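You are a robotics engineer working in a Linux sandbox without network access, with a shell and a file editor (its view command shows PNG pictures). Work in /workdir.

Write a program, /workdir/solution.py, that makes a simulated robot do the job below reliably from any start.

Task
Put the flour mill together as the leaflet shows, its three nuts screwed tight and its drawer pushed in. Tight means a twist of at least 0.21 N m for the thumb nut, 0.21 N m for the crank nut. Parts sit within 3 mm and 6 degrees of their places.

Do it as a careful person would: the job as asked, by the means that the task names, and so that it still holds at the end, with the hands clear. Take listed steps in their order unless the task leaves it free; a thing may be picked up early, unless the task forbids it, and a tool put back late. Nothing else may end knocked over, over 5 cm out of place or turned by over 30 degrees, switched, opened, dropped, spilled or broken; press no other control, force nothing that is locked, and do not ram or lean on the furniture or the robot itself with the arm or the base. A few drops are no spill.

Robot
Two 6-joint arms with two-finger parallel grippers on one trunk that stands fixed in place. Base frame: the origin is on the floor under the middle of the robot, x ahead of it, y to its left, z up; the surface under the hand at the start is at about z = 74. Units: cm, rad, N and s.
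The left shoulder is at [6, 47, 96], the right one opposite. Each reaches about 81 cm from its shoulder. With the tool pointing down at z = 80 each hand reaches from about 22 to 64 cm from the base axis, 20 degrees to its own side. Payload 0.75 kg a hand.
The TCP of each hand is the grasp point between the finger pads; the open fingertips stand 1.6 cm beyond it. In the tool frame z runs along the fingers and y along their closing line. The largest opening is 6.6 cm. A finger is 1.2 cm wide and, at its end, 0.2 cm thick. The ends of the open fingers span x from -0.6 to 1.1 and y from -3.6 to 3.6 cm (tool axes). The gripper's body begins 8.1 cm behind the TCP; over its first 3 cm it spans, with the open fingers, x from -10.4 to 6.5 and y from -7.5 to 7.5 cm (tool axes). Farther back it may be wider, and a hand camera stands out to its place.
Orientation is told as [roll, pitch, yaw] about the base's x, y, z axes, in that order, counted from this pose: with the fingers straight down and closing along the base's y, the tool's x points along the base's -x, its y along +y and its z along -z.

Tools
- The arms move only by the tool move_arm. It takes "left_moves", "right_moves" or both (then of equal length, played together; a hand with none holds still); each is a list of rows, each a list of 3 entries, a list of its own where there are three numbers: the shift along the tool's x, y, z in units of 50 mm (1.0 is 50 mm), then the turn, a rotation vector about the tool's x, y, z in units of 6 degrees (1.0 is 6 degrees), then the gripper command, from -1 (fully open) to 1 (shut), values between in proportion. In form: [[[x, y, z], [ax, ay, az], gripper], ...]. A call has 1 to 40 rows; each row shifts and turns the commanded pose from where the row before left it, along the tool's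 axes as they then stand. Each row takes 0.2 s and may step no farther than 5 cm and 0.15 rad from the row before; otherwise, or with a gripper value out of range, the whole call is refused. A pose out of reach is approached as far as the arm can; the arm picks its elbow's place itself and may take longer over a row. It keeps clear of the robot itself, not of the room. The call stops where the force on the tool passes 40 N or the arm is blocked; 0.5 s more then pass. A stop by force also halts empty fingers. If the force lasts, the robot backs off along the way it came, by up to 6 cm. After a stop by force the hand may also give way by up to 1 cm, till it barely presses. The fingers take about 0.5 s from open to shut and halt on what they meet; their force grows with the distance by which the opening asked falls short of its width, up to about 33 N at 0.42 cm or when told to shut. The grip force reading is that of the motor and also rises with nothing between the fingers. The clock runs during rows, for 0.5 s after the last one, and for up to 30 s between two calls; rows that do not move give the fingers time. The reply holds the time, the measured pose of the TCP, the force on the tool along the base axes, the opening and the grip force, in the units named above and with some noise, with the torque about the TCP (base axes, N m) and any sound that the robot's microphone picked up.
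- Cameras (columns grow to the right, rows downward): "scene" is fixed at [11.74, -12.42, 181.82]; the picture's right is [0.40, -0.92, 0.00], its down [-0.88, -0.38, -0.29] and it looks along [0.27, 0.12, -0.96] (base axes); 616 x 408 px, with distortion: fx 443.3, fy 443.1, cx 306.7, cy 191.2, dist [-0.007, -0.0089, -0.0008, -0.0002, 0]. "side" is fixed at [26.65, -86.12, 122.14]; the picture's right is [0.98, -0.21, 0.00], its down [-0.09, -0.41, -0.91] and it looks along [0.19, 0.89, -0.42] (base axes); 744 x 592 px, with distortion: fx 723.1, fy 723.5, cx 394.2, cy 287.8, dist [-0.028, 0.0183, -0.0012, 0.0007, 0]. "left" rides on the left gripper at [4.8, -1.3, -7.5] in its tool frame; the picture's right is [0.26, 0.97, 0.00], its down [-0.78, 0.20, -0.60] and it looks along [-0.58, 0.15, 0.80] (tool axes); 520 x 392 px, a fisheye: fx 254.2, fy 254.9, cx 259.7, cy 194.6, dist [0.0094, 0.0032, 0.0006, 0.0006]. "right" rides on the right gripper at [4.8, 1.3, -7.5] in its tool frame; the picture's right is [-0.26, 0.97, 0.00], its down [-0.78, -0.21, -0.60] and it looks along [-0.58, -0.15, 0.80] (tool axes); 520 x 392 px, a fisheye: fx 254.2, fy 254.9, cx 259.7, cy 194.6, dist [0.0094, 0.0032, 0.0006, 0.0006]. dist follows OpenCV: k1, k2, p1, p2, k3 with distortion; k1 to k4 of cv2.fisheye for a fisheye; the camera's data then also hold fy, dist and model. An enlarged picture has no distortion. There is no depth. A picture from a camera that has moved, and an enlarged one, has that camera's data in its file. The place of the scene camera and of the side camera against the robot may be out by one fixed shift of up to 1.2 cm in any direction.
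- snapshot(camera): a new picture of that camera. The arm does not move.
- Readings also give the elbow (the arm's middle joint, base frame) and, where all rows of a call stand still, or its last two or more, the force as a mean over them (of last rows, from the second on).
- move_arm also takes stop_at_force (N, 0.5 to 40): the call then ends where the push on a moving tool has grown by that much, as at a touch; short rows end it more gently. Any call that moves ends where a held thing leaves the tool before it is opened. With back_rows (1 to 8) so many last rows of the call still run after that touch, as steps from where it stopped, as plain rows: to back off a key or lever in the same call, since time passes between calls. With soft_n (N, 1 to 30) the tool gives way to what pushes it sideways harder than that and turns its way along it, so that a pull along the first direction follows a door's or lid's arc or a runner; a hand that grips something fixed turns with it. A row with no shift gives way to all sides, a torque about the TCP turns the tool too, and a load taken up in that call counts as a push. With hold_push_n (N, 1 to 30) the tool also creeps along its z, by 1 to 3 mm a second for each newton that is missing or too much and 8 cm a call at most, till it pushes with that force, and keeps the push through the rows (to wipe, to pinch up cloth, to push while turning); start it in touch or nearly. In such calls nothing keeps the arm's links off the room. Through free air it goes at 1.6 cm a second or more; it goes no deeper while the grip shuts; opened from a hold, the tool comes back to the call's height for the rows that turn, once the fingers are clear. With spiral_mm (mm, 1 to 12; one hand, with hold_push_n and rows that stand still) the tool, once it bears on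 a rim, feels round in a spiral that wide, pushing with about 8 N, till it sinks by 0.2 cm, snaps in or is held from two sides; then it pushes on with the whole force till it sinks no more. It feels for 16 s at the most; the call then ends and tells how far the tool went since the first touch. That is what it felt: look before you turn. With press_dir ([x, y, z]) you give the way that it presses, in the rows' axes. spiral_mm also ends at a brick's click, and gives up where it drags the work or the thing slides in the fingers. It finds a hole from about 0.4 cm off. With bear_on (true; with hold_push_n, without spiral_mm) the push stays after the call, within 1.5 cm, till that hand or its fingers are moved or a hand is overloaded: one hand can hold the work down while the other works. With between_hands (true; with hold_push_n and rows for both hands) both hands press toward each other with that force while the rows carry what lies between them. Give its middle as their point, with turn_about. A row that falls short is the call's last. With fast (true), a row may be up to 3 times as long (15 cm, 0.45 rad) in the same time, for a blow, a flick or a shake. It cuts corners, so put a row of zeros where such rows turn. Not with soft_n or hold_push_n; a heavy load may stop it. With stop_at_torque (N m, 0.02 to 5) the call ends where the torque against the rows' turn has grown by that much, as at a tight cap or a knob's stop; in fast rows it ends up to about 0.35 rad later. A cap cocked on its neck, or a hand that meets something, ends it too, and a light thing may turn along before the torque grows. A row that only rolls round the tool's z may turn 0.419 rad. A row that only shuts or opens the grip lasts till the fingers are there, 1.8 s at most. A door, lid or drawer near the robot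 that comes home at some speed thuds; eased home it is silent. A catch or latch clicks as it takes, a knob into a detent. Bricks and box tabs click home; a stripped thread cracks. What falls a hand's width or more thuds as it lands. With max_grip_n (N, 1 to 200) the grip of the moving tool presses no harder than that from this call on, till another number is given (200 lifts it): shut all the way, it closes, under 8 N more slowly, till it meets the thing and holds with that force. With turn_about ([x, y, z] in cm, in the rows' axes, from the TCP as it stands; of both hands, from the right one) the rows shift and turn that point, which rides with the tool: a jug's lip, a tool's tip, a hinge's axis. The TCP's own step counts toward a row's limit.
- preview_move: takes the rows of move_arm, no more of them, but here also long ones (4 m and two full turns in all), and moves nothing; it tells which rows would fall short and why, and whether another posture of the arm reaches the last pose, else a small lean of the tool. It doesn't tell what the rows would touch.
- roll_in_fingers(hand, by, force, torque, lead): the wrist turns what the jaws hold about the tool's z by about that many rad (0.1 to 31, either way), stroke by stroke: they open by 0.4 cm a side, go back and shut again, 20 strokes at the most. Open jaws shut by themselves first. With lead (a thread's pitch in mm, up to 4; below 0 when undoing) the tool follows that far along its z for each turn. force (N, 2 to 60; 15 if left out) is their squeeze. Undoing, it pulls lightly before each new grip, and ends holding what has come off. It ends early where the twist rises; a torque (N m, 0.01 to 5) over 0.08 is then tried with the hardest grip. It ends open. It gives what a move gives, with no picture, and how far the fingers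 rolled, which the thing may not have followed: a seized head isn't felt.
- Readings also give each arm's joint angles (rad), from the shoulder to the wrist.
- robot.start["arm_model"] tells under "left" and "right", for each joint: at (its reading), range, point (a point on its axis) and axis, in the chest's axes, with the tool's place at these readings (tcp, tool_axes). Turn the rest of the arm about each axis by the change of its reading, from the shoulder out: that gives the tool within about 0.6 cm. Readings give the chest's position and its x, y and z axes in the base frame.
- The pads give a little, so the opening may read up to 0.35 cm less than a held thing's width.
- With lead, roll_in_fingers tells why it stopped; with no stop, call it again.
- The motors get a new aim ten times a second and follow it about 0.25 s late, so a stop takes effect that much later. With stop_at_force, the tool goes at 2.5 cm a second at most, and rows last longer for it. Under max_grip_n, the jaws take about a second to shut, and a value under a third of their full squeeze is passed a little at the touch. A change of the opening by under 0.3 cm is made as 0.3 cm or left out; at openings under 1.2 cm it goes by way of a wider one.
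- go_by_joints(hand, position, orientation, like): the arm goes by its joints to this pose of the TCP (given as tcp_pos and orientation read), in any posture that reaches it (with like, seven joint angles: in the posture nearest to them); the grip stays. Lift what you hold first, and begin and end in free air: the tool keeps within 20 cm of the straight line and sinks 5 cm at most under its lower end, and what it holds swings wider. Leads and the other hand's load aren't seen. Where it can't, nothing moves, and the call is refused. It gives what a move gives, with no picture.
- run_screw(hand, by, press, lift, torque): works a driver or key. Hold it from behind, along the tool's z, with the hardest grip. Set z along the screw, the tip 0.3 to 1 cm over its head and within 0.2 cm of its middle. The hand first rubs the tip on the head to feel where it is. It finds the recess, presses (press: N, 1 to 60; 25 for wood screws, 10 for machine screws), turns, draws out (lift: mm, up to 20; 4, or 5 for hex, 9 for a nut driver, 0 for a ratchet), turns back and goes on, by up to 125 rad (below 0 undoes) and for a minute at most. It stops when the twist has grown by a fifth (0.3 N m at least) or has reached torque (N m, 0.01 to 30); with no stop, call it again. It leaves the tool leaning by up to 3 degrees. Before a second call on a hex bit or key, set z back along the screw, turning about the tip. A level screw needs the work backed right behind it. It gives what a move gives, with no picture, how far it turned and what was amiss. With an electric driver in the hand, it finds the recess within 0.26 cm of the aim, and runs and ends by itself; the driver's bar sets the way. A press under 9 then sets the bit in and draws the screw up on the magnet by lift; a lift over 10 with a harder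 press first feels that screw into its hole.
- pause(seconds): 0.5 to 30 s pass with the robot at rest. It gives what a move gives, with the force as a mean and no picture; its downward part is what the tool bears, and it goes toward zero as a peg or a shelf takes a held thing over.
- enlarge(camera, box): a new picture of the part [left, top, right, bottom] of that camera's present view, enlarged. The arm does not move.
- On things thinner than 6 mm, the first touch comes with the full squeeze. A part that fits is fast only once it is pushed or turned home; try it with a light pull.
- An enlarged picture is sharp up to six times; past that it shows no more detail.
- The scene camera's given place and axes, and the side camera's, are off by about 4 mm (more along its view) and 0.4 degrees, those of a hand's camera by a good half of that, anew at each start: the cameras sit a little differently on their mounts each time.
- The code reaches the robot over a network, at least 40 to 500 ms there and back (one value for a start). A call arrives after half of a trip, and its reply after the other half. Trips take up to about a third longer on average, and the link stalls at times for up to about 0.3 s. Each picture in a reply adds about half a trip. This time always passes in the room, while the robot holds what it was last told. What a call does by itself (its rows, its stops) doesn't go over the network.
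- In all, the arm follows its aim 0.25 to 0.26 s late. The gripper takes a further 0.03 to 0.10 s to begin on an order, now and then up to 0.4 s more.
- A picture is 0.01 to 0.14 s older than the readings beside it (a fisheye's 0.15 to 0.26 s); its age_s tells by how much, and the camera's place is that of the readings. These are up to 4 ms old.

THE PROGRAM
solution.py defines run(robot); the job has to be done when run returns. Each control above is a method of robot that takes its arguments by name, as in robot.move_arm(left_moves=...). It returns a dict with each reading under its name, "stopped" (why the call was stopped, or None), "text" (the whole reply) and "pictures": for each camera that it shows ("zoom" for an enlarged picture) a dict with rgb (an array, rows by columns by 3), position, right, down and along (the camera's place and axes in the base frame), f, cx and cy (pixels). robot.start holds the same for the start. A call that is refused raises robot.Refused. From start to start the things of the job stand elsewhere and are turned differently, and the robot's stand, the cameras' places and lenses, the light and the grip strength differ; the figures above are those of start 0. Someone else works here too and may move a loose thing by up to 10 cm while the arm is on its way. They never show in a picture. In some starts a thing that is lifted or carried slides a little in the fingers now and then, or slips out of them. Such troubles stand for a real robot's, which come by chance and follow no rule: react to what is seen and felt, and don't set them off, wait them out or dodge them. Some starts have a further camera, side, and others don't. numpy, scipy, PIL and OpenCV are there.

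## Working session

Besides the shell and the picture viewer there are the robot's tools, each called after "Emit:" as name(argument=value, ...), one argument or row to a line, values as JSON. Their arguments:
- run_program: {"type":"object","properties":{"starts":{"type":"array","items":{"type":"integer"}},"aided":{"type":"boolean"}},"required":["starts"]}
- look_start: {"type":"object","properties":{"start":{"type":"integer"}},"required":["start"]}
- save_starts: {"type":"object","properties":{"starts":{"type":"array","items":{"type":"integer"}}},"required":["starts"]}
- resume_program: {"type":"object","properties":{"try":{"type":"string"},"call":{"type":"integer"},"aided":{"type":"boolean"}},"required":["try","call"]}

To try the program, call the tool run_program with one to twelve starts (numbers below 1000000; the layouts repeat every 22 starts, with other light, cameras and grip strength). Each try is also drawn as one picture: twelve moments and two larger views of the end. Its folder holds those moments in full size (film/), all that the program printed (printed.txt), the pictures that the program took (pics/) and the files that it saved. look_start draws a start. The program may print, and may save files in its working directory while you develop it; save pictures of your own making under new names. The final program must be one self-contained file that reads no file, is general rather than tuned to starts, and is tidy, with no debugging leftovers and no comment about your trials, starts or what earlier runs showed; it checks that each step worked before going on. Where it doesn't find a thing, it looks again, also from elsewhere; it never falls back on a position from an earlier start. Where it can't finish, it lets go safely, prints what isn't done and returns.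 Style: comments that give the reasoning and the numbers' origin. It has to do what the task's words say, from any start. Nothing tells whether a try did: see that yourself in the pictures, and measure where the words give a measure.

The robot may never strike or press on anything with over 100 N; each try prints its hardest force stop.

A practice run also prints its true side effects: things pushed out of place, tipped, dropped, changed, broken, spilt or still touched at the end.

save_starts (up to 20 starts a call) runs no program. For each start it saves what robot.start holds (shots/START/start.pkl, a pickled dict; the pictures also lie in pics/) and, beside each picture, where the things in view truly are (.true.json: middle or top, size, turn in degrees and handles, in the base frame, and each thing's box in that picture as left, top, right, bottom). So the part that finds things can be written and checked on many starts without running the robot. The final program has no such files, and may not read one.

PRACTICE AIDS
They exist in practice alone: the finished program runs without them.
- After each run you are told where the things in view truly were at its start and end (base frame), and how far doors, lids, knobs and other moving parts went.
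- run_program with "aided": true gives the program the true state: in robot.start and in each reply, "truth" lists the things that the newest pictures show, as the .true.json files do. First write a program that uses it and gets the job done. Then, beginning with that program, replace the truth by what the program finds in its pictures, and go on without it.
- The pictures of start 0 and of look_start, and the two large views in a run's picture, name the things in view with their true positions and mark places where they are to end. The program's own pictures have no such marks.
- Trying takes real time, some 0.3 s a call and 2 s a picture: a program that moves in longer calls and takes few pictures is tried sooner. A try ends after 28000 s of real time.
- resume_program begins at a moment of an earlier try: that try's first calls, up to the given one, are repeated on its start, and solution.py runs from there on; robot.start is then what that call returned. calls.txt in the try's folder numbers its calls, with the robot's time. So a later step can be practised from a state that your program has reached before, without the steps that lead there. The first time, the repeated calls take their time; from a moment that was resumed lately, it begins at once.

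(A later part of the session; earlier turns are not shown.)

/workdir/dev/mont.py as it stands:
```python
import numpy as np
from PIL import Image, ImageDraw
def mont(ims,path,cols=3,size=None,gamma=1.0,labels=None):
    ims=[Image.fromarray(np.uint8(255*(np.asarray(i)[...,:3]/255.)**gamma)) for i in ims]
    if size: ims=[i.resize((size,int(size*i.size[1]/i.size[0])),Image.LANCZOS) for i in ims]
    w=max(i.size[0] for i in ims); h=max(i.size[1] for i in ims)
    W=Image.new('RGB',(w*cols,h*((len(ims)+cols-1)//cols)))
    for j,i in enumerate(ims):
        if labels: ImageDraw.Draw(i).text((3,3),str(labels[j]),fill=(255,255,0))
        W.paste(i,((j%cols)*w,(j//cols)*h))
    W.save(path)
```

```bash
cd /workdir; sed -n '/def base_mesh/,/^def [a-z_]*mesh/p;/def drawer_mesh/,/^def /p;/^PLATE_TOP/p' src/40_shapes.py; for s in 90 93 95 98 99 105; do echo == $s; sed -n '/##### drawer/,$p' runs/053_start$s/log.txt | grep -v '   fit\|truth' | sed -n '/gate/,$p' | cut -c1-110 | head -14; done
```

```text
def base_mesh():
    """The studs stand on the x axis; the drawer's opening faces -y."""
    mesh = Mesh().prism(rectangle(17, 12.4, 0.4), 0, 1.2, bevel=0.12, creases=False)
    mesh.prism(rectangle(15, 11.2, 0.4), 5.8, PLATE_TOP)
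    mesh.prism(rectangle(6.1, 0.8, y=4.8), 1.2, 5.8, edges=False)
    for side in (-1, 1):
        mesh.prism(rectangle(3.96, 10.4, x=side * 5.02), 1.2, 5.8)
        mesh.lathe([(0.3, PLATE_TOP), (0.3, STUD_TOP - 0.2), (0.17, STUD_TOP), (0, STUD_TOP)],
                   side * STUD_X, n=20, creases=False)
        mesh.mark(rectangle(1.75, 0.6, y=side * 1.78), PLATE_TOP)
    return mesh.mark(circle(0.83), PLATE_TOP)


def bushing_mesh():
def drawer_mesh():
    """The knob points along -y; the origin is under the middle of the whole length."""
    outer, inner = rectangle(5.8, 9.09, y=1.505), rectangle(4.86, 8.62, y=1.27)
    mesh = Mesh().loft([at_height(*level) for level in
                        ((0 * outer, 0), (outer, 0), (outer, 4.19), (inner, 4.19), (inner, 0.49), (0 * inner, 0.49))])
    mesh.prism(rectangle(6.8, 0.77, y=-3.425), 0, 4.4)
    return mesh.lathe([(0.48, 0), (0.48, 0.9), (1.0, 1.17), (1.0, 2.22), (0, 2.22)], n=24,
                      place=pose((0, -3.81, 2.4), rot((math.pi / 2, 0, 0))))


def board_mesh():
== 90
  gate 9.5
      over [-0.13  0.15  9.99] [ 0.34 -0.32 -0.81]
      over [ 0.13 -0.02  9.67] [ 0.36 -0.32 -0.9 ]
      sink 9.67 -> 9.37 push 0 [ 0.11 -0.09  9.42] [-0.13  0.33 -0.14] [-3.3, -6.8, 1.7]
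      sink 9.42 -> 9.12 push 0 [ 0.24 -0.09  9.2 ] [-0.12  0.16 -0.04] [-2.1, -5.2, 1.8]
      sink 9.20 -> 7.70 push 0 [ 0.16 -0.02  7.83] [0.04 0.14 0.09] [-2.2, -6.3, 0.8]
      sink 7.83 -> 6.33 push 0 [ 0.18 -0.07  6.69] [-0.13  0.44  0.17] [-3.4, -5.3, 1.0]
      sink 6.69 -> 5.19 push 0 [ 0.15 -0.05  5.3 ] [-0.09  0.28  0.15] [-4.0, -5.5, 1.3]
      sink 5.30 -> 4.30 push 0 [ 0.14 -0.02  4.41] [0.06 0.17 0.14] [-4.3, -6.8, 0.6]
   seat [ 0.14 -0.08  4.36] [-0.05  0.15  0.29]
   check drawer 0.11 -0.08 4.53 4.3 1
   drawer 2.0 True [ 0.04  0.01 -0.04]
   crank right 176 15
      behind -0.2990780925874477
== 93
  gate 9.5
      sink 10.70 -> 10.25 push 0 [-0.   -0.   10.23] [-0.47  0.45  0.26] [-2.6, -4.9, 1.1]
      over [-0.01 -0.02  9.93] [-0.33  0.31 -0.07]
      over [ 0.03 -0.    9.7 ] [-0.69  0.46  0.06]
      sink 9.70 -> 9.40 push 0 [0.09 0.03 9.26] [-0.58  0.31  0.1 ] [-3.3, -4.5, 1.5]
      sink 9.26 -> 7.76 push 0 [-0.03  0.02  7.64] [0.04 0.19 0.03] [-4.2, -5.7, 1.3]
      sink 7.64 -> 6.14 push 0 [-0.01  0.    6.03] [ 0.01  0.33 -0.03] [-2.6, -6.6, 1.9]
      sink 6.03 -> 4.53 push 0 [-0.02  0.01  4.42] [ 0.26  0.14 -0.04] [-3.6, -5.8, 2.5]
   seat [ 0.08 -0.02  4.02] [ 0.01 -0.01 -0.14]
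   check drawer 0.09 -0.03 3.89 0.8 0
   drawer 2.0 True [-0.02  0.08  0.02]
   crank right 177 0
      behind -1.0602393727778414
      behind 1.0097875658132844
== 95
  gate 9.5
      over [ 0.06  0.08 10.08] [0.4  0.25 0.59]
      over [0.16 0.11 9.76] [0.57 0.18 1.2 ]
      sink 9.76 -> 9.46 push 0 [-0.12 -0.06  9.42] [ 0.16  0.21 -0.36] [-2.4, 5.4, 1.7]
      sink 9.42 -> 9.12 push 0 [ 0.03 -0.01  9.06] [ 0.04  0.16 -0.19] [-3.2, 5.4, 1.7]
      sink 9.06 -> 7.56 push 0 [ 0.   -0.11  7.65] [0.03 0.31 0.03] [-3.4, 4.3, 2.7]
      sink 7.65 -> 6.15 push 0 [-0.11 -0.14  6.04] [ 0.17  0.21 -0.11] [-4.4, 5.4, 1.8]
      sink 6.04 -> 4.54 push 0 [-0.11 -0.07  4.45] [ 0.18  0.01 -0.06] [-4.4, 5.1, 1.5]
   seat [-0.11 -0.11  4.12] [ 0.18  0.01 -0.07]
   check drawer -0.07 -0.04 4.18 0.6 -1
   drawer 2.0 True [-0.    0.06 -0.05]
The mill is put together.
calls 1118 clock 1724.6 cpu 139
== 98
  gate 9.5
      over [-0.1   0.01 10.16] [-0.05 -0.27 -0.23]
      over [-0.02  0.05  9.74] [-0.05  0.02 -0.03]
      sink 9.74 -> 9.44 push 0 [0.08 0.02 9.51] [-0.21  0.11  0.23] [4.4, 1.7, -3.0]
      sink 9.51 -> 9.21 push 0 [0.01 0.03 9.28] [-0.11 -0.1  -0.02] [3.0, 0.9, -5.1]
      sink 9.28 -> 7.78 push 0 [ 0.02 -0.04  7.71] [0.06 0.08 0.19] [2.9, 1.1, 2.6]
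      sink 7.71 -> 6.21 push 0 [0.12 0.11 6.16] [-0.14  0.03  0.22] [-5.7, -4.5, 1.4]
      sink 6.16 -> 4.66 push 0 [0.13 0.12 4.61] [-0.28  0.06  0.3 ] [-5.6, -4.6, 1.6]
      sink 4.61 -> 4.30 push 0 [0.13 0.11 4.29] [-0.28  0.06  0.31] [-7.4, -5.3, 2.3]
   seat [0.11 0.12 4.12] [-0.   -0.03  0.15]
   check drawer 0.1 -0.07 4.32 4.9 0
   drawer 2.0 True [-0.02  0.1  -0.02]
   crank right 177 22
      behind -1.6218113431678929
== 99
  gate 9.5
      sink 10.67 -> 10.25 push 0 [ 0.13  0.11 10.19] [-0.1  -0.13  0.28] [-2.6, -5.2, 1.7]
      over [0.11 0.08 9.83] [-0.24 -0.34  0.21]
      sink 9.83 -> 9.53 push 0 [-0.03 -0.16  9.53] [-0.23 -0.34  0.21] [-2.3, -6.6, 2.4]
      sink 9.53 -> 9.23 push 0 [-0.   -0.12  9.17] [-0.03 -0.29 -0.06] [0.2, -0.7, 0.9]
      sink 9.17 -> 7.67 push 0 [0.   0.01 7.87] [-0.14 -0.24  0.18] [-4.1, -6.4, 1.9]
      sink 7.87 -> 6.37 push 0 [ 0.01 -0.02  6.46] [-0.29 -0.16  0.06] [-2.4, -5.8, 2.3]
      sink 6.46 -> 4.96 push 0 [-0.05 -0.14  4.91] [-0.31 -0.25  0.01] [-4.2, -6.9, 2.0]
      sink 4.91 -> 4.30 push 0 [-0.09 -0.1   4.27] [0.1  0.2  0.03] [-3.6, -4.4, 2.1]
   seat [-0.01 -0.04  4.18] [-0.08 -0.28  0.01]
   check drawer 0.04 -0.11 4.25 4.8 0
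   drawer 2.0 True [-0.05 -0.23 -0.04]
   drawer 5.0 True [-0.04 -0.23 -0.05]
   drawer 9.0 True [-0.04  0.05  0.  ]
== 105
  gate 9.5
      over [-0.07  0.09  9.97] [ 0.8   0.45 -0.79]
      over [ 0.05 -0.05  9.81] [-0.14 -0.03 -0.21]
      sink 9.81 -> 9.51 push 0 [-0.   -0.03  9.53] [-0.26 -0.03 -0.22] [-3.2, -9.2, 2.1]
      sink 9.53 -> 9.23 push 0 [ 0.07 -0.1   9.16] [-0.27 -0.08 -0.13] [-2.6, -7.3, 0.6]
      sink 9.16 -> 7.66 push 0 [ 0.01 -0.05  7.62] [-0.16  0.03 -0.02] [-4.1, -9.7, 0.3]
      sink 7.62 -> 6.12 push 0 [ 0.06 -0.05  6.14] [-0.17  0.02 -0.01] [-4.2, -8.9, 1.8]
      sink 6.14 -> 4.64 push 0 [ 0.04 -0.09  4.64] [-0.29  0.07 -0.11] [-4.7, -9.1, 1.1]
      sink 4.64 -> 4.30 push 0 [-0.01 -0.01  4.31] [-0.29  0.08 -0.12] [-4.8, -8.5, 0.7]
   seat [ 0.05 -0.08  4.14] [-0.09 -0.23  0.44]
   check drawer 0.05 -0.09 4.27 4.5 0
   drawer 2.0 True [-0.03  0.01 -0.04]
The mill is put together.
calls 1228 clock 1786.8 cpu 146
```

```bash
cd /workdir; cat dev/ovm.py; python3 dev/ovm.py 053_start89 1301 1315 1320 1327
```

```text
import sys,glob; sys.path.insert(0,'/workdir/dev')
from mont import *
run=sys.argv[1]; ids=sys.argv[2:]
fs=sorted(glob.glob(f'/workdir/runs/{run}/ov/*.jpg'))
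num=lambda f:int(f[-8:-4])
if len(ids)==1 and '-' in ids[0]:
    a,b=map(int,ids[0].split('-')); fs=[f for f in fs if a<=num(f)<=b]
else: fs=[min(fs,key=lambda f:abs(num(f)-int(i))) for i in ids]
cols=2 if len(fs)<=4 else 3 if len(fs)<=9 else 4 if len(fs)<=16 else 5
def sq(f):
    im=Image.open(f); s=(1400//cols)/max(im.size); return im.resize((int(im.size[0]*s),int(im.size[1]*s)),Image.LANCZOS)
mont([sq(f) for f in fs[:25]],'/workdir/pics/m.png',cols)
```

```bash
cd /workdir; for s in 89 99 100 95 98; do echo == $s; grep -E 'stroke|swing|#####.*nut|!!|is tight|truth: (thumb|crank) nut' runs/053_start$s/log.txt | sed 's/the commanded pose is now.*call/call/; s/^ *stroke h //; s/gap //; s/twist //; s/tight //; s/the [a-z]* arm was stopped: stopped in//' | grep -vE '^(0\.[2-9]|1\.)[0-9]* [0-9.]* -?0\.(0|1[0-4])' | cut -c1-100 | awk '/^-?[01]\./{printf "%s/%s/%s ", $1,$2,$3; next}{print "\n" $0}' | grep -v '^$'; done
```

```text
== 89
##### first thumb nut clock 699.5 cpu 82
!! the thumb nut is not where it was call 461 clock 710.9
      truth: thumb nut [36.5, 2.7, 74.7] yaw 102.0 tilt 0
   swing left [ 97.5   63.75  30.    -3.75 -37.5 ] idle [0.04 0.01 0.04 0.06]
0.19/2.53/0.03 0.15/2.53/0.04 0.11/2.53/0.04 0.10/2.53/0.04 0.09/2.53/0.01 0.08/2.53/0.01 0.07/2.53/0.02 0.06/2.53/0.04 0.05/2.53/0.01 0.04/2.53/0.02 0.03/2.53/0.09 0.02/2.53/0.02 0.02/2.53/0.03 0.01/2.53/0.05 0.00/2.53/0.11 0.00/2.53/0.26 0.00/2.51/0.21 0.00/2.60/0.09 
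!!  row 5 (left hand): the held thing left the tool; call 626 clock 1038.1
      truth: thumb nut [47.0, 9.8, 92.1] yaw -46.0 tilt 0
-0.00/2.53/0.19 -0.00/2.51/0.19 -0.00/2.60/0.09 
!!  row 5 (left hand): the held thing left the tool; call 640 clock 1061.1
-0.00/2.53/0.15 -0.00/2.51/0.20 -0.00/2.53/0.04 
!!  row 5 (left hand): the held thing left the tool; call 652 clock 1082.8
      truth: thumb nut [46.9, 10.4, 92.1] yaw -43.0 tilt 0
A thumb nut is tight: it stood a of 0.26 N m.
##### second thumb nut clock 1087.7 cpu 96
   swing right [180.  147.5 115.   82.5] idle [0.05 0.02 0.1 ]
0.19/2.53/0.02 0.17/2.53/0.00 0.14/2.53/-0.01 0.13/2.53/0.01 0.12/2.53/0.07 0.12/2.53/-0.01 0.11/2.53/0.04 0.10/2.53/0.02 0.09/2.53/0.02 0.09/2.53/0.02 0.08/2.53/0.07 0.07/2.53/-0.02 0.06/2.53/0.01 0.05/2.53/0.03 0.04/2.53/0.01 0.03/2.53/0.01 0.02/2.53/0.06 0.01/2.53/0.05 -0.00/2.53/0.00 -0.00/2.53/0.06 -0.00/2.53/0.14 -0.01/2.53/0.27 -0.01/2.62/0.15 -0.01/2.60/0.21 -0.00/2.58/-0.19 -0.00/2.62/0.13 -0.00/2.58/0.24 -0.00/2.60/-0.05 -0.00/2.65/0.11 -0.00/2.58/0.17 -0.00/2.62/-0.10 -0.00/2.62/0.11 
!!  row 5 (right hand): the held thing left the tool; call 908 clock 1538.2
      truth: thumb nut [47.6, -1.3, 92.1] yaw 121.0 tilt 0
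      truth: thumb nut [46.8, 9.9, 92.1] yaw -46.0 tilt 0
-0.01/2.62/-0.06 -0.01/2.71/0.17 -0.01/2.62/0.34 
A thumb nut is tight: it stood a of 0.34 N m.
##### crank nut clock 1665.0 cpu 120
   swing left [ 67.5  30.   -7.5 -45. ] idle [0.03 0.   0.1 ]
0.18/2.74/-0.02 0.15/2.74/0.04 0.12/2.74/-0.05 0.12/2.76/0.01 0.11/2.74/0.09 0.10/2.74/0.03 0.07/2.76/-0.03 0.06/2.76/0.11 0.05/2.74/0.04 0.06/2.76/0.05 0.05/2.76/0.18 0.04/2.76/0.16 
!! the crank nut is not seen on its thread call 1197 clock 2061.0
      truth: crank nut [47.3, 4.5, 95.7] yaw 88.0 tilt 1
   swing left [ 67.5  30.   -7.5 -45. ] idle [0.06 0.04 0.07]
0.00/2.76/0.17 0.00/2.74/0.24 0.00/2.74/0.25 0.00/2.76/0.15 0.00/2.76/0.22 0.00/2.74/0.16 0.00/2.74/0.13 0.00/2.69/0.22 0.00/2.69/0.22 0.00/2.74/0.17 0.00/2.71/0.23 0.00/2.69/0.20 -0.00/2.74/0.27 -0.00/2.71/0.27 
A crank nut is tight: it stood a of 0.27 N m.
      truth: crank nut [47.1, 4.2, 95.7] yaw 2.0 tilt 1
!! the drawer is forced off its way call 1312 clock 2267.1
!! the drawer is not seen in the hand call 1320 clock 2276.9
!! the drawer is not seen in the hand call 1327 clock 2285.4
!! the drawer is not seen in the hand call 1334 clock 2294.1
!! the drawer is not seen in the hand call 1341 clock 2302.8
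!! the drawer is not seen in the hand call 1348 clock 2311.5
!! the drawer is not seen in the hand call 1355 clock 2320.2
!! the drawer is not seen in the hand call 1362 clock 2328.9
!! the drawer is not where it was call 1377 clock 2353.1
== 99
      truth: thumb nut [39.6, -11.8, 74.7] yaw 166.0 tilt 0
##### first thumb nut clock 798.7 cpu 128
   swing left [ 82.5  45.    7.5 -30. ] idle [0.07 0.08 0.04]
0.19/2.70/0.08 0.16/2.52/0.08 0.13/2.70/0.08 0.11/2.52/0.09 0.10/2.52/0.04 0.09/2.52/0.08 0.05/2.66/0.04 0.04/2.52/0.03 0.03/2.52/0.12 0.05/2.70/0.05 0.04/2.70/0.00 0.03/2.70/0.12 0.01/2.52/0.06 0.00/2.52/0.17 0.00/2.63/0.40 0.00/2.63/0.12 0.00/1.87/0.01 
!!  row 3 (left hand): the held thing left the tool; call 798 clock 1104.2
      truth: thumb nut [46.6, -0.2, 92.1] yaw 116.0 tilt 0
A thumb nut is tight: it stood a of 0.40 N m.
##### second thumb nut clock 1108.2 cpu 136
   swing right [180.  142.5 105.   67.5] idle [0.04 0.01 0.02]
0.18/2.52/0.07 0.15/2.70/0.02 0.12/2.52/0.07 0.11/2.70/0.00 0.10/2.70/0.01 0.09/2.70/0.08 0.08/2.52/0.10 0.07/2.52/-0.02 0.05/2.52/0.10 0.05/2.70/0.04 0.04/2.70/0.01 0.03/2.70/0.04 0.01/2.56/0.01 0.00/2.52/0.01 0.00/2.52/0.09 -0.01/2.70/0.14 -0.01/2.52/0.25 -0.01/2.56/0.11 -0.01/2.56/-0.02 -0.01/2.52/0.16 -0.01/2.02/0.07 -0.02/2.56/0.02 -0.02/2.48/0.13 -0.02/1.76/0.10 -0.02/2.56/-0.06 -0.02/2.52/0.16 -0.02/1.87/0.03 -0.02/2.59/-0.02 -0.02/2.66/0.07 -0.02/2.70/0.26 -0.01/2.56/-0.09 -0.01/2.52/0.18 -0.01/1.91/0.01 -0.01/2.59/0.02 -0.01/2.56/0.12 -0.01/1.94/0.04 -0.02/2.59/-0.02 -0.02/2.56/0.13 -0.02/1.94/0.03 -0.02/2.48/0.29 -0.02/1.87/0.10 
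!!  row 4 (right hand): the held thing left the tool; call 1087 clock 1564.5
      truth: thumb nut [47.8, -13.4, 92.1] yaw -155.0 tilt 0
      truth: thumb nut [47.2, -2.3, 92.1] yaw 95.0 tilt 0
A thumb nut is tight: it stood a of 0.29 N m.
!!  row 6 (right hand): the held thing left the tool; call 1105 clock 1588.9
##### crank nut clock 1675.2 cpu 185
   swing right [180.   148.12 116.25  84.37  52.5 ] idle [0.04 0.02 0.01 0.05]
0.19/2.74/0.05 0.15/2.70/0.05 0.12/2.74/0.04 0.11/2.74/0.02 0.10/2.74/0.05 0.10/2.74/0.07 0.09/2.74/0.07 0.09/2.74/0.06 0.08/2.74/0.05 0.07/2.74/0.08 0.07/2.74/0.09 0.08/2.74/0.11 0.07/2.74/0.11 0.07/2.74/0.21 0.06/2.74/0.25 0.07/2.74/0.26 0.06/2.74/0.33 0.06/2.70/0.46 
!! the crank nut is not seen on its thread call 1401 clock 2052.1
      truth: crank nut [47.5, -7.8, 95.6] yaw 0.0 tilt 1
   swing right [180.   148.12 116.25  84.37  52.5 ] idle [0.08 0.01 0.06 0.  ]
0.09/2.74/0.40 
A crank nut is tight: it stood a of 0.40 N m.
== 100
      truth: crank nut [46.5, 28.6, 77.3] yaw 82.0 tilt 0
##### first thumb nut clock 874.1 cpu 141
   swing left [ 90.   52.5  15.  -22.5] idle [ 0.07 -0.01  0.08]
0.17/2.53/0.00 0.13/2.69/0.03 0.13/2.53/0.01 0.12/2.53/0.07 0.11/2.53/0.04 0.09/2.69/0.02 0.08/2.69/0.11 0.07/2.69/0.05 0.06/2.53/0.04 0.05/2.53/0.08 0.04/2.53/0.05 0.03/2.69/0.01 0.02/2.66/0.05 0.01/2.66/0.00 0.00/2.53/0.02 0.00/2.53/0.07 0.00/2.53/-0.01 -0.02/2.66/0.12 -0.02/2.53/0.15 -0.02/1.98/-0.09 -0.00/2.43/0.21 -0.00/1.73/-0.11 
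!!  row 1 (left hand): the held thing left the tool; call 762 clock 1210.8
      truth: thumb nut [51.8, 9.8, 92.1] yaw -137.0 tilt 0
0.01/2.46/0.31 
!!  row 6 (left hand): the held thing left the tool; call 772 clock 1227.5
      truth: thumb nut [51.7, 10.1, 92.1] yaw -134.0 tilt 0
0.02/2.46/0.33 
A thumb nut is tight: it stood a of 0.33 N m.
##### second thumb nut clock 1244.9 cpu 151
   swing right [127.5  101.25  75.  ] idle [-0.04  0.06]
0.19/2.53/0.01 0.18/2.53/0.08 0.17/2.53/0.04 0.16/2.53/0.07 0.15/2.53/0.02 0.16/2.53/0.07 0.15/2.53/0.04 0.14/2.53/0.04 0.15/2.53/0.08 0.14/2.53/0.06 0.13/2.53/0.06 0.12/2.53/0.05 0.11/2.53/0.08 0.11/2.53/0.01 0.10/2.53/0.02 0.09/2.53/0.05 0.09/2.53/0.06 0.08/2.53/0.03 0.08/2.53/0.04 0.07/2.53/0.04 0.06/2.53/0.08 0.06/2.53/0.06 0.05/2.53/0.14 0.05/2.53/0.28 0.05/2.59/0.38 
A thumb nut is tight: it stood a of 0.38 N m.
      truth: thumb nut [57.2, 0.2, 92.1] yaw 117.0 tilt 0
##### crank nut clock 1979.0 cpu 177
!! the crank cannot be turned to its place call 1336 clock 2021.9
      truth: crank nut [54.7, 4.9, 96.3] yaw 164.0 tilt 1
!! the crank cannot be turned to its place call 1336 clock 2021.9
!! the crank cannot be turned to its place call 1336 clock 2021.9
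!! the crank cannot be turned to its place call 1336 clock 2021.9
!! the crank cannot be turned to its place call 1336 clock 2021.9
!! the crank cannot be turned to its place call 1336 clock 2021.9
!! the crank cannot be turned to its place call 1336 clock 2021.9
!! the crank cannot be turned to its place call 1336 clock 2021.9
== 95
##### first thumb nut clock 579.7 cpu 89
   swing left [ 97.5   63.75  30.    -3.75 -37.5 ] idle [0.   0.03 0.02 0.07]
0.17/2.52/0.00 0.13/2.52/0.06 0.13/2.52/0.05 0.12/2.52/0.03 0.11/2.52/0.07 0.10/2.52/0.04 0.09/2.52/0.05 0.08/2.52/0.07 0.07/2.52/0.05 0.06/2.52/-0.02 0.05/2.52/0.18 0.04/2.59/0.38 0.03/2.44/0.38 
A thumb nut is tight: it stood a of 0.38 N m.
      truth: thumb nut [47.2, 14.4, 92.1] yaw 152.0 tilt 0
##### second thumb nut clock 855.8 cpu 96
   swing left [105.    73.12  41.25   9.37 -22.5 ] idle [0.05 0.02 0.02 0.06]
0.17/2.66/0.05 0.13/2.52/0.04 0.12/2.52/0.01 0.11/2.52/0.02 0.10/2.52/0.04 0.09/2.52/0.01 0.09/2.63/-0.01 0.08/2.59/0.02 0.07/2.55/0.06 0.06/2.55/0.02 0.05/2.59/0.00 0.04/2.59/-0.04 0.03/2.52/0.07 0.02/2.52/0.02 0.01/2.52/-0.01 0.00/2.52/0.00 0.00/2.52/0.05 0.00/2.52/-0.01 -0.02/2.52/0.06 -0.02/2.55/0.29 -0.02/2.74/0.25 -0.02/2.55/0.49 
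A thumb nut is tight: it stood a of 0.49 N m.
      truth: thumb nut [47.5, 3.2, 92.1] yaw 53.0 tilt 0
##### crank nut clock 1242.5 cpu 110
   swing left [ 67.5  37.5   7.5 -22.5 -52.5] idle [-0.01  0.03  0.06  0.04]
0.17/2.74/0.04 0.14/2.74/0.07 0.13/2.74/0.08 0.12/2.74/0.06 0.11/2.74/0.05 0.10/2.74/0.03 0.10/2.74/0.06 0.09/2.74/0.03 0.08/2.74/0.01 0.07/2.74/0.02 0.06/2.74/0.09 0.05/2.74/0.06 0.05/2.74/0.03 0.04/2.74/0.11 0.04/2.74/0.11 0.04/2.74/0.12 0.03/2.74/0.19 0.02/2.74/0.25 0.02/2.74/0.33 0.01/2.74/0.29 
A crank nut is tight: it stood a of 0.33 N m.
      truth: crank nut [47.3, 8.7, 95.7] yaw -155.0 tilt 1
== 98
!! the base does not slide call 104 clock 157.4
      truth: thumb nut [34.6, -14.6, 74.7] yaw 61.0 tilt 0
!!  row 5 (left hand): the held thing left the tool; call 514 clock 671.6
##### first thumb nut clock 867.3 cpu 131
   swing right [ 90.    56.25  22.5  -11.25 -45.  ] idle [0.02 0.03 0.01 0.08]
0.18/2.52/0.05 0.14/2.52/0.01 0.14/2.52/0.03 0.13/2.52/0.00 0.12/2.52/0.06 0.11/2.52/0.00 0.10/2.52/0.04 0.09/2.52/-0.01 0.09/2.52/0.07 0.08/2.52/0.02 0.07/2.52/0.01 0.06/2.52/-0.03 0.05/2.52/0.04 0.04/2.52/0.03 0.03/2.52/0.03 0.02/2.52/0.02 0.01/2.52/0.07 0.00/2.52/0.00 0.00/2.52/0.21 0.00/2.64/0.22 0.00/2.52/0.20 0.00/2.46/0.11 0.00/2.67/0.32 0.00/1.89/0.01 
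!!  row 4 (right hand): the held thing left the tool; call 839 clock 1188.9
      truth: thumb nut [37.6, -7.0, 92.1] yaw 37.0 tilt 0
0.00/2.70/0.23 0.00/2.58/0.40 
A thumb nut is tight: it stood a of 0.40 N m.
##### second thumb nut clock 1207.0 cpu 142
   swing right [ 75.   37.5   0.  -37.5] idle [0.03 0.04 0.09]
0.17/2.52/-0.02 0.14/2.70/-0.02 0.13/2.52/0.02 0.12/2.52/0.01 0.11/2.52/-0.13 0.10/2.70/0.04 0.09/2.70/0.00 0.08/2.70/-0.02 0.07/2.52/0.06 0.06/2.52/0.01 0.04/2.52/-0.02 0.04/2.70/0.03 0.03/2.70/0.02 0.02/2.70/-0.03 0.00/2.52/0.11 0.00/2.55/0.39 0.00/2.52/-0.06 0.00/2.61/0.25 0.00/2.52/0.22 
A thumb nut is tight: it stood a of 0.39 N m.
      truth: thumb nut [47.5, -1.7, 92.1] yaw 53.0 tilt 0
##### crank nut clock 1579.8 cpu 152
   swing left [277.5 240.  202.5] idle [0.02 0.06]
0.17/2.73/0.03 0.15/2.70/0.01 0.13/2.73/0.00 0.12/2.73/0.03 0.11/2.73/-0.01 0.09/2.73/0.02 0.08/2.73/0.07 0.09/2.73/0.03 0.08/2.73/0.02 0.06/2.73/0.07 0.05/2.73/-0.03 0.04/2.73/0.09 0.03/2.73/0.14 0.00/2.70/0.21 0.00/2.67/0.24 0.00/2.73/0.35 0.00/2.73/0.35 
A crank nut is tight: it stood a of 0.35 N m.
      truth: crank nut [42.4, -4.5, 95.7] yaw 143.0 tilt 1
```

```bash
cd /workdir; sed -n '/def thumb_nut_mesh/,/^def drawer_mesh/p;/^# *The fingers/,$p' src/40_shapes.py; grep -n "FINGER\b\|^TIP\|^PAD\|^CORNER" -A2 src/40_shapes.py | head -50; python3 dev/ovm.py 053_start89 620 630 1190 1197
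```

```text
def thumb_nut_mesh():
    return Mesh().lathe([(0.33, 0), (0.77, 0), (0.77, 0.5), (1.4, 0.5), (1.4, 1.42), (1.32, 1.5),
                         (0.41, 1.5), (0.33, 1.42), (0.33, 0)])


def crank_nut_mesh():
    a = np.arange(48) * 2 * math.pi / 48
    star = (1.5 - 0.058 * (1 - np.cos(8 * a)))[:, None] * np.c_[np.cos(a), np.sin(a)]
    mesh = Mesh().lathe([(0, 0), (0.885, 0), (0.885, 1.38)])
    return mesh.loft([at_height(star * k, z) for k, z in
                      ((0, 1.38), (1, 1.38), (1, 2.4), (0.92, 2.52), (0.35, 2.7), (0, 2.7))], creases=False)


def drawer_mesh():
114:FINGER = [(-8.1, -1.86, 1.98, 2.58), (-6.0, -1.82, 1.95, 2.56), (-5.75, -2.35, 2.42, 2.56),
115-          (-5.3, -2.58, 2.69, 2.65), (-4.8, -2.42, 2.76, 2.56), (-4.0, -2.13, 2.01, 2.42),
116-          (-3.0, -1.77, 1.75, 2.19), (-2.0, -1.415, 1.554, 1.748), (1.554, -0.133, 0.847, 0.185)]
117:TIP, PAD_X, WIDEST = 1.554, 0.33, 6.6
118:PAD = (PAD_X, 0, TIP)
119:CORNER = (0.847, 0, TIP)           # the corner of the fingertips that is lowest when the hand is tilted
120-
121-
--
130:        for z, a, b, back in FINGER:
131-            low, high = sorted((face(z), side * (gap / 2 + back)))
132-            rings.append(at_height(np.array([(b, high), (a, high), (a, low), (b, low)]), z))
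```

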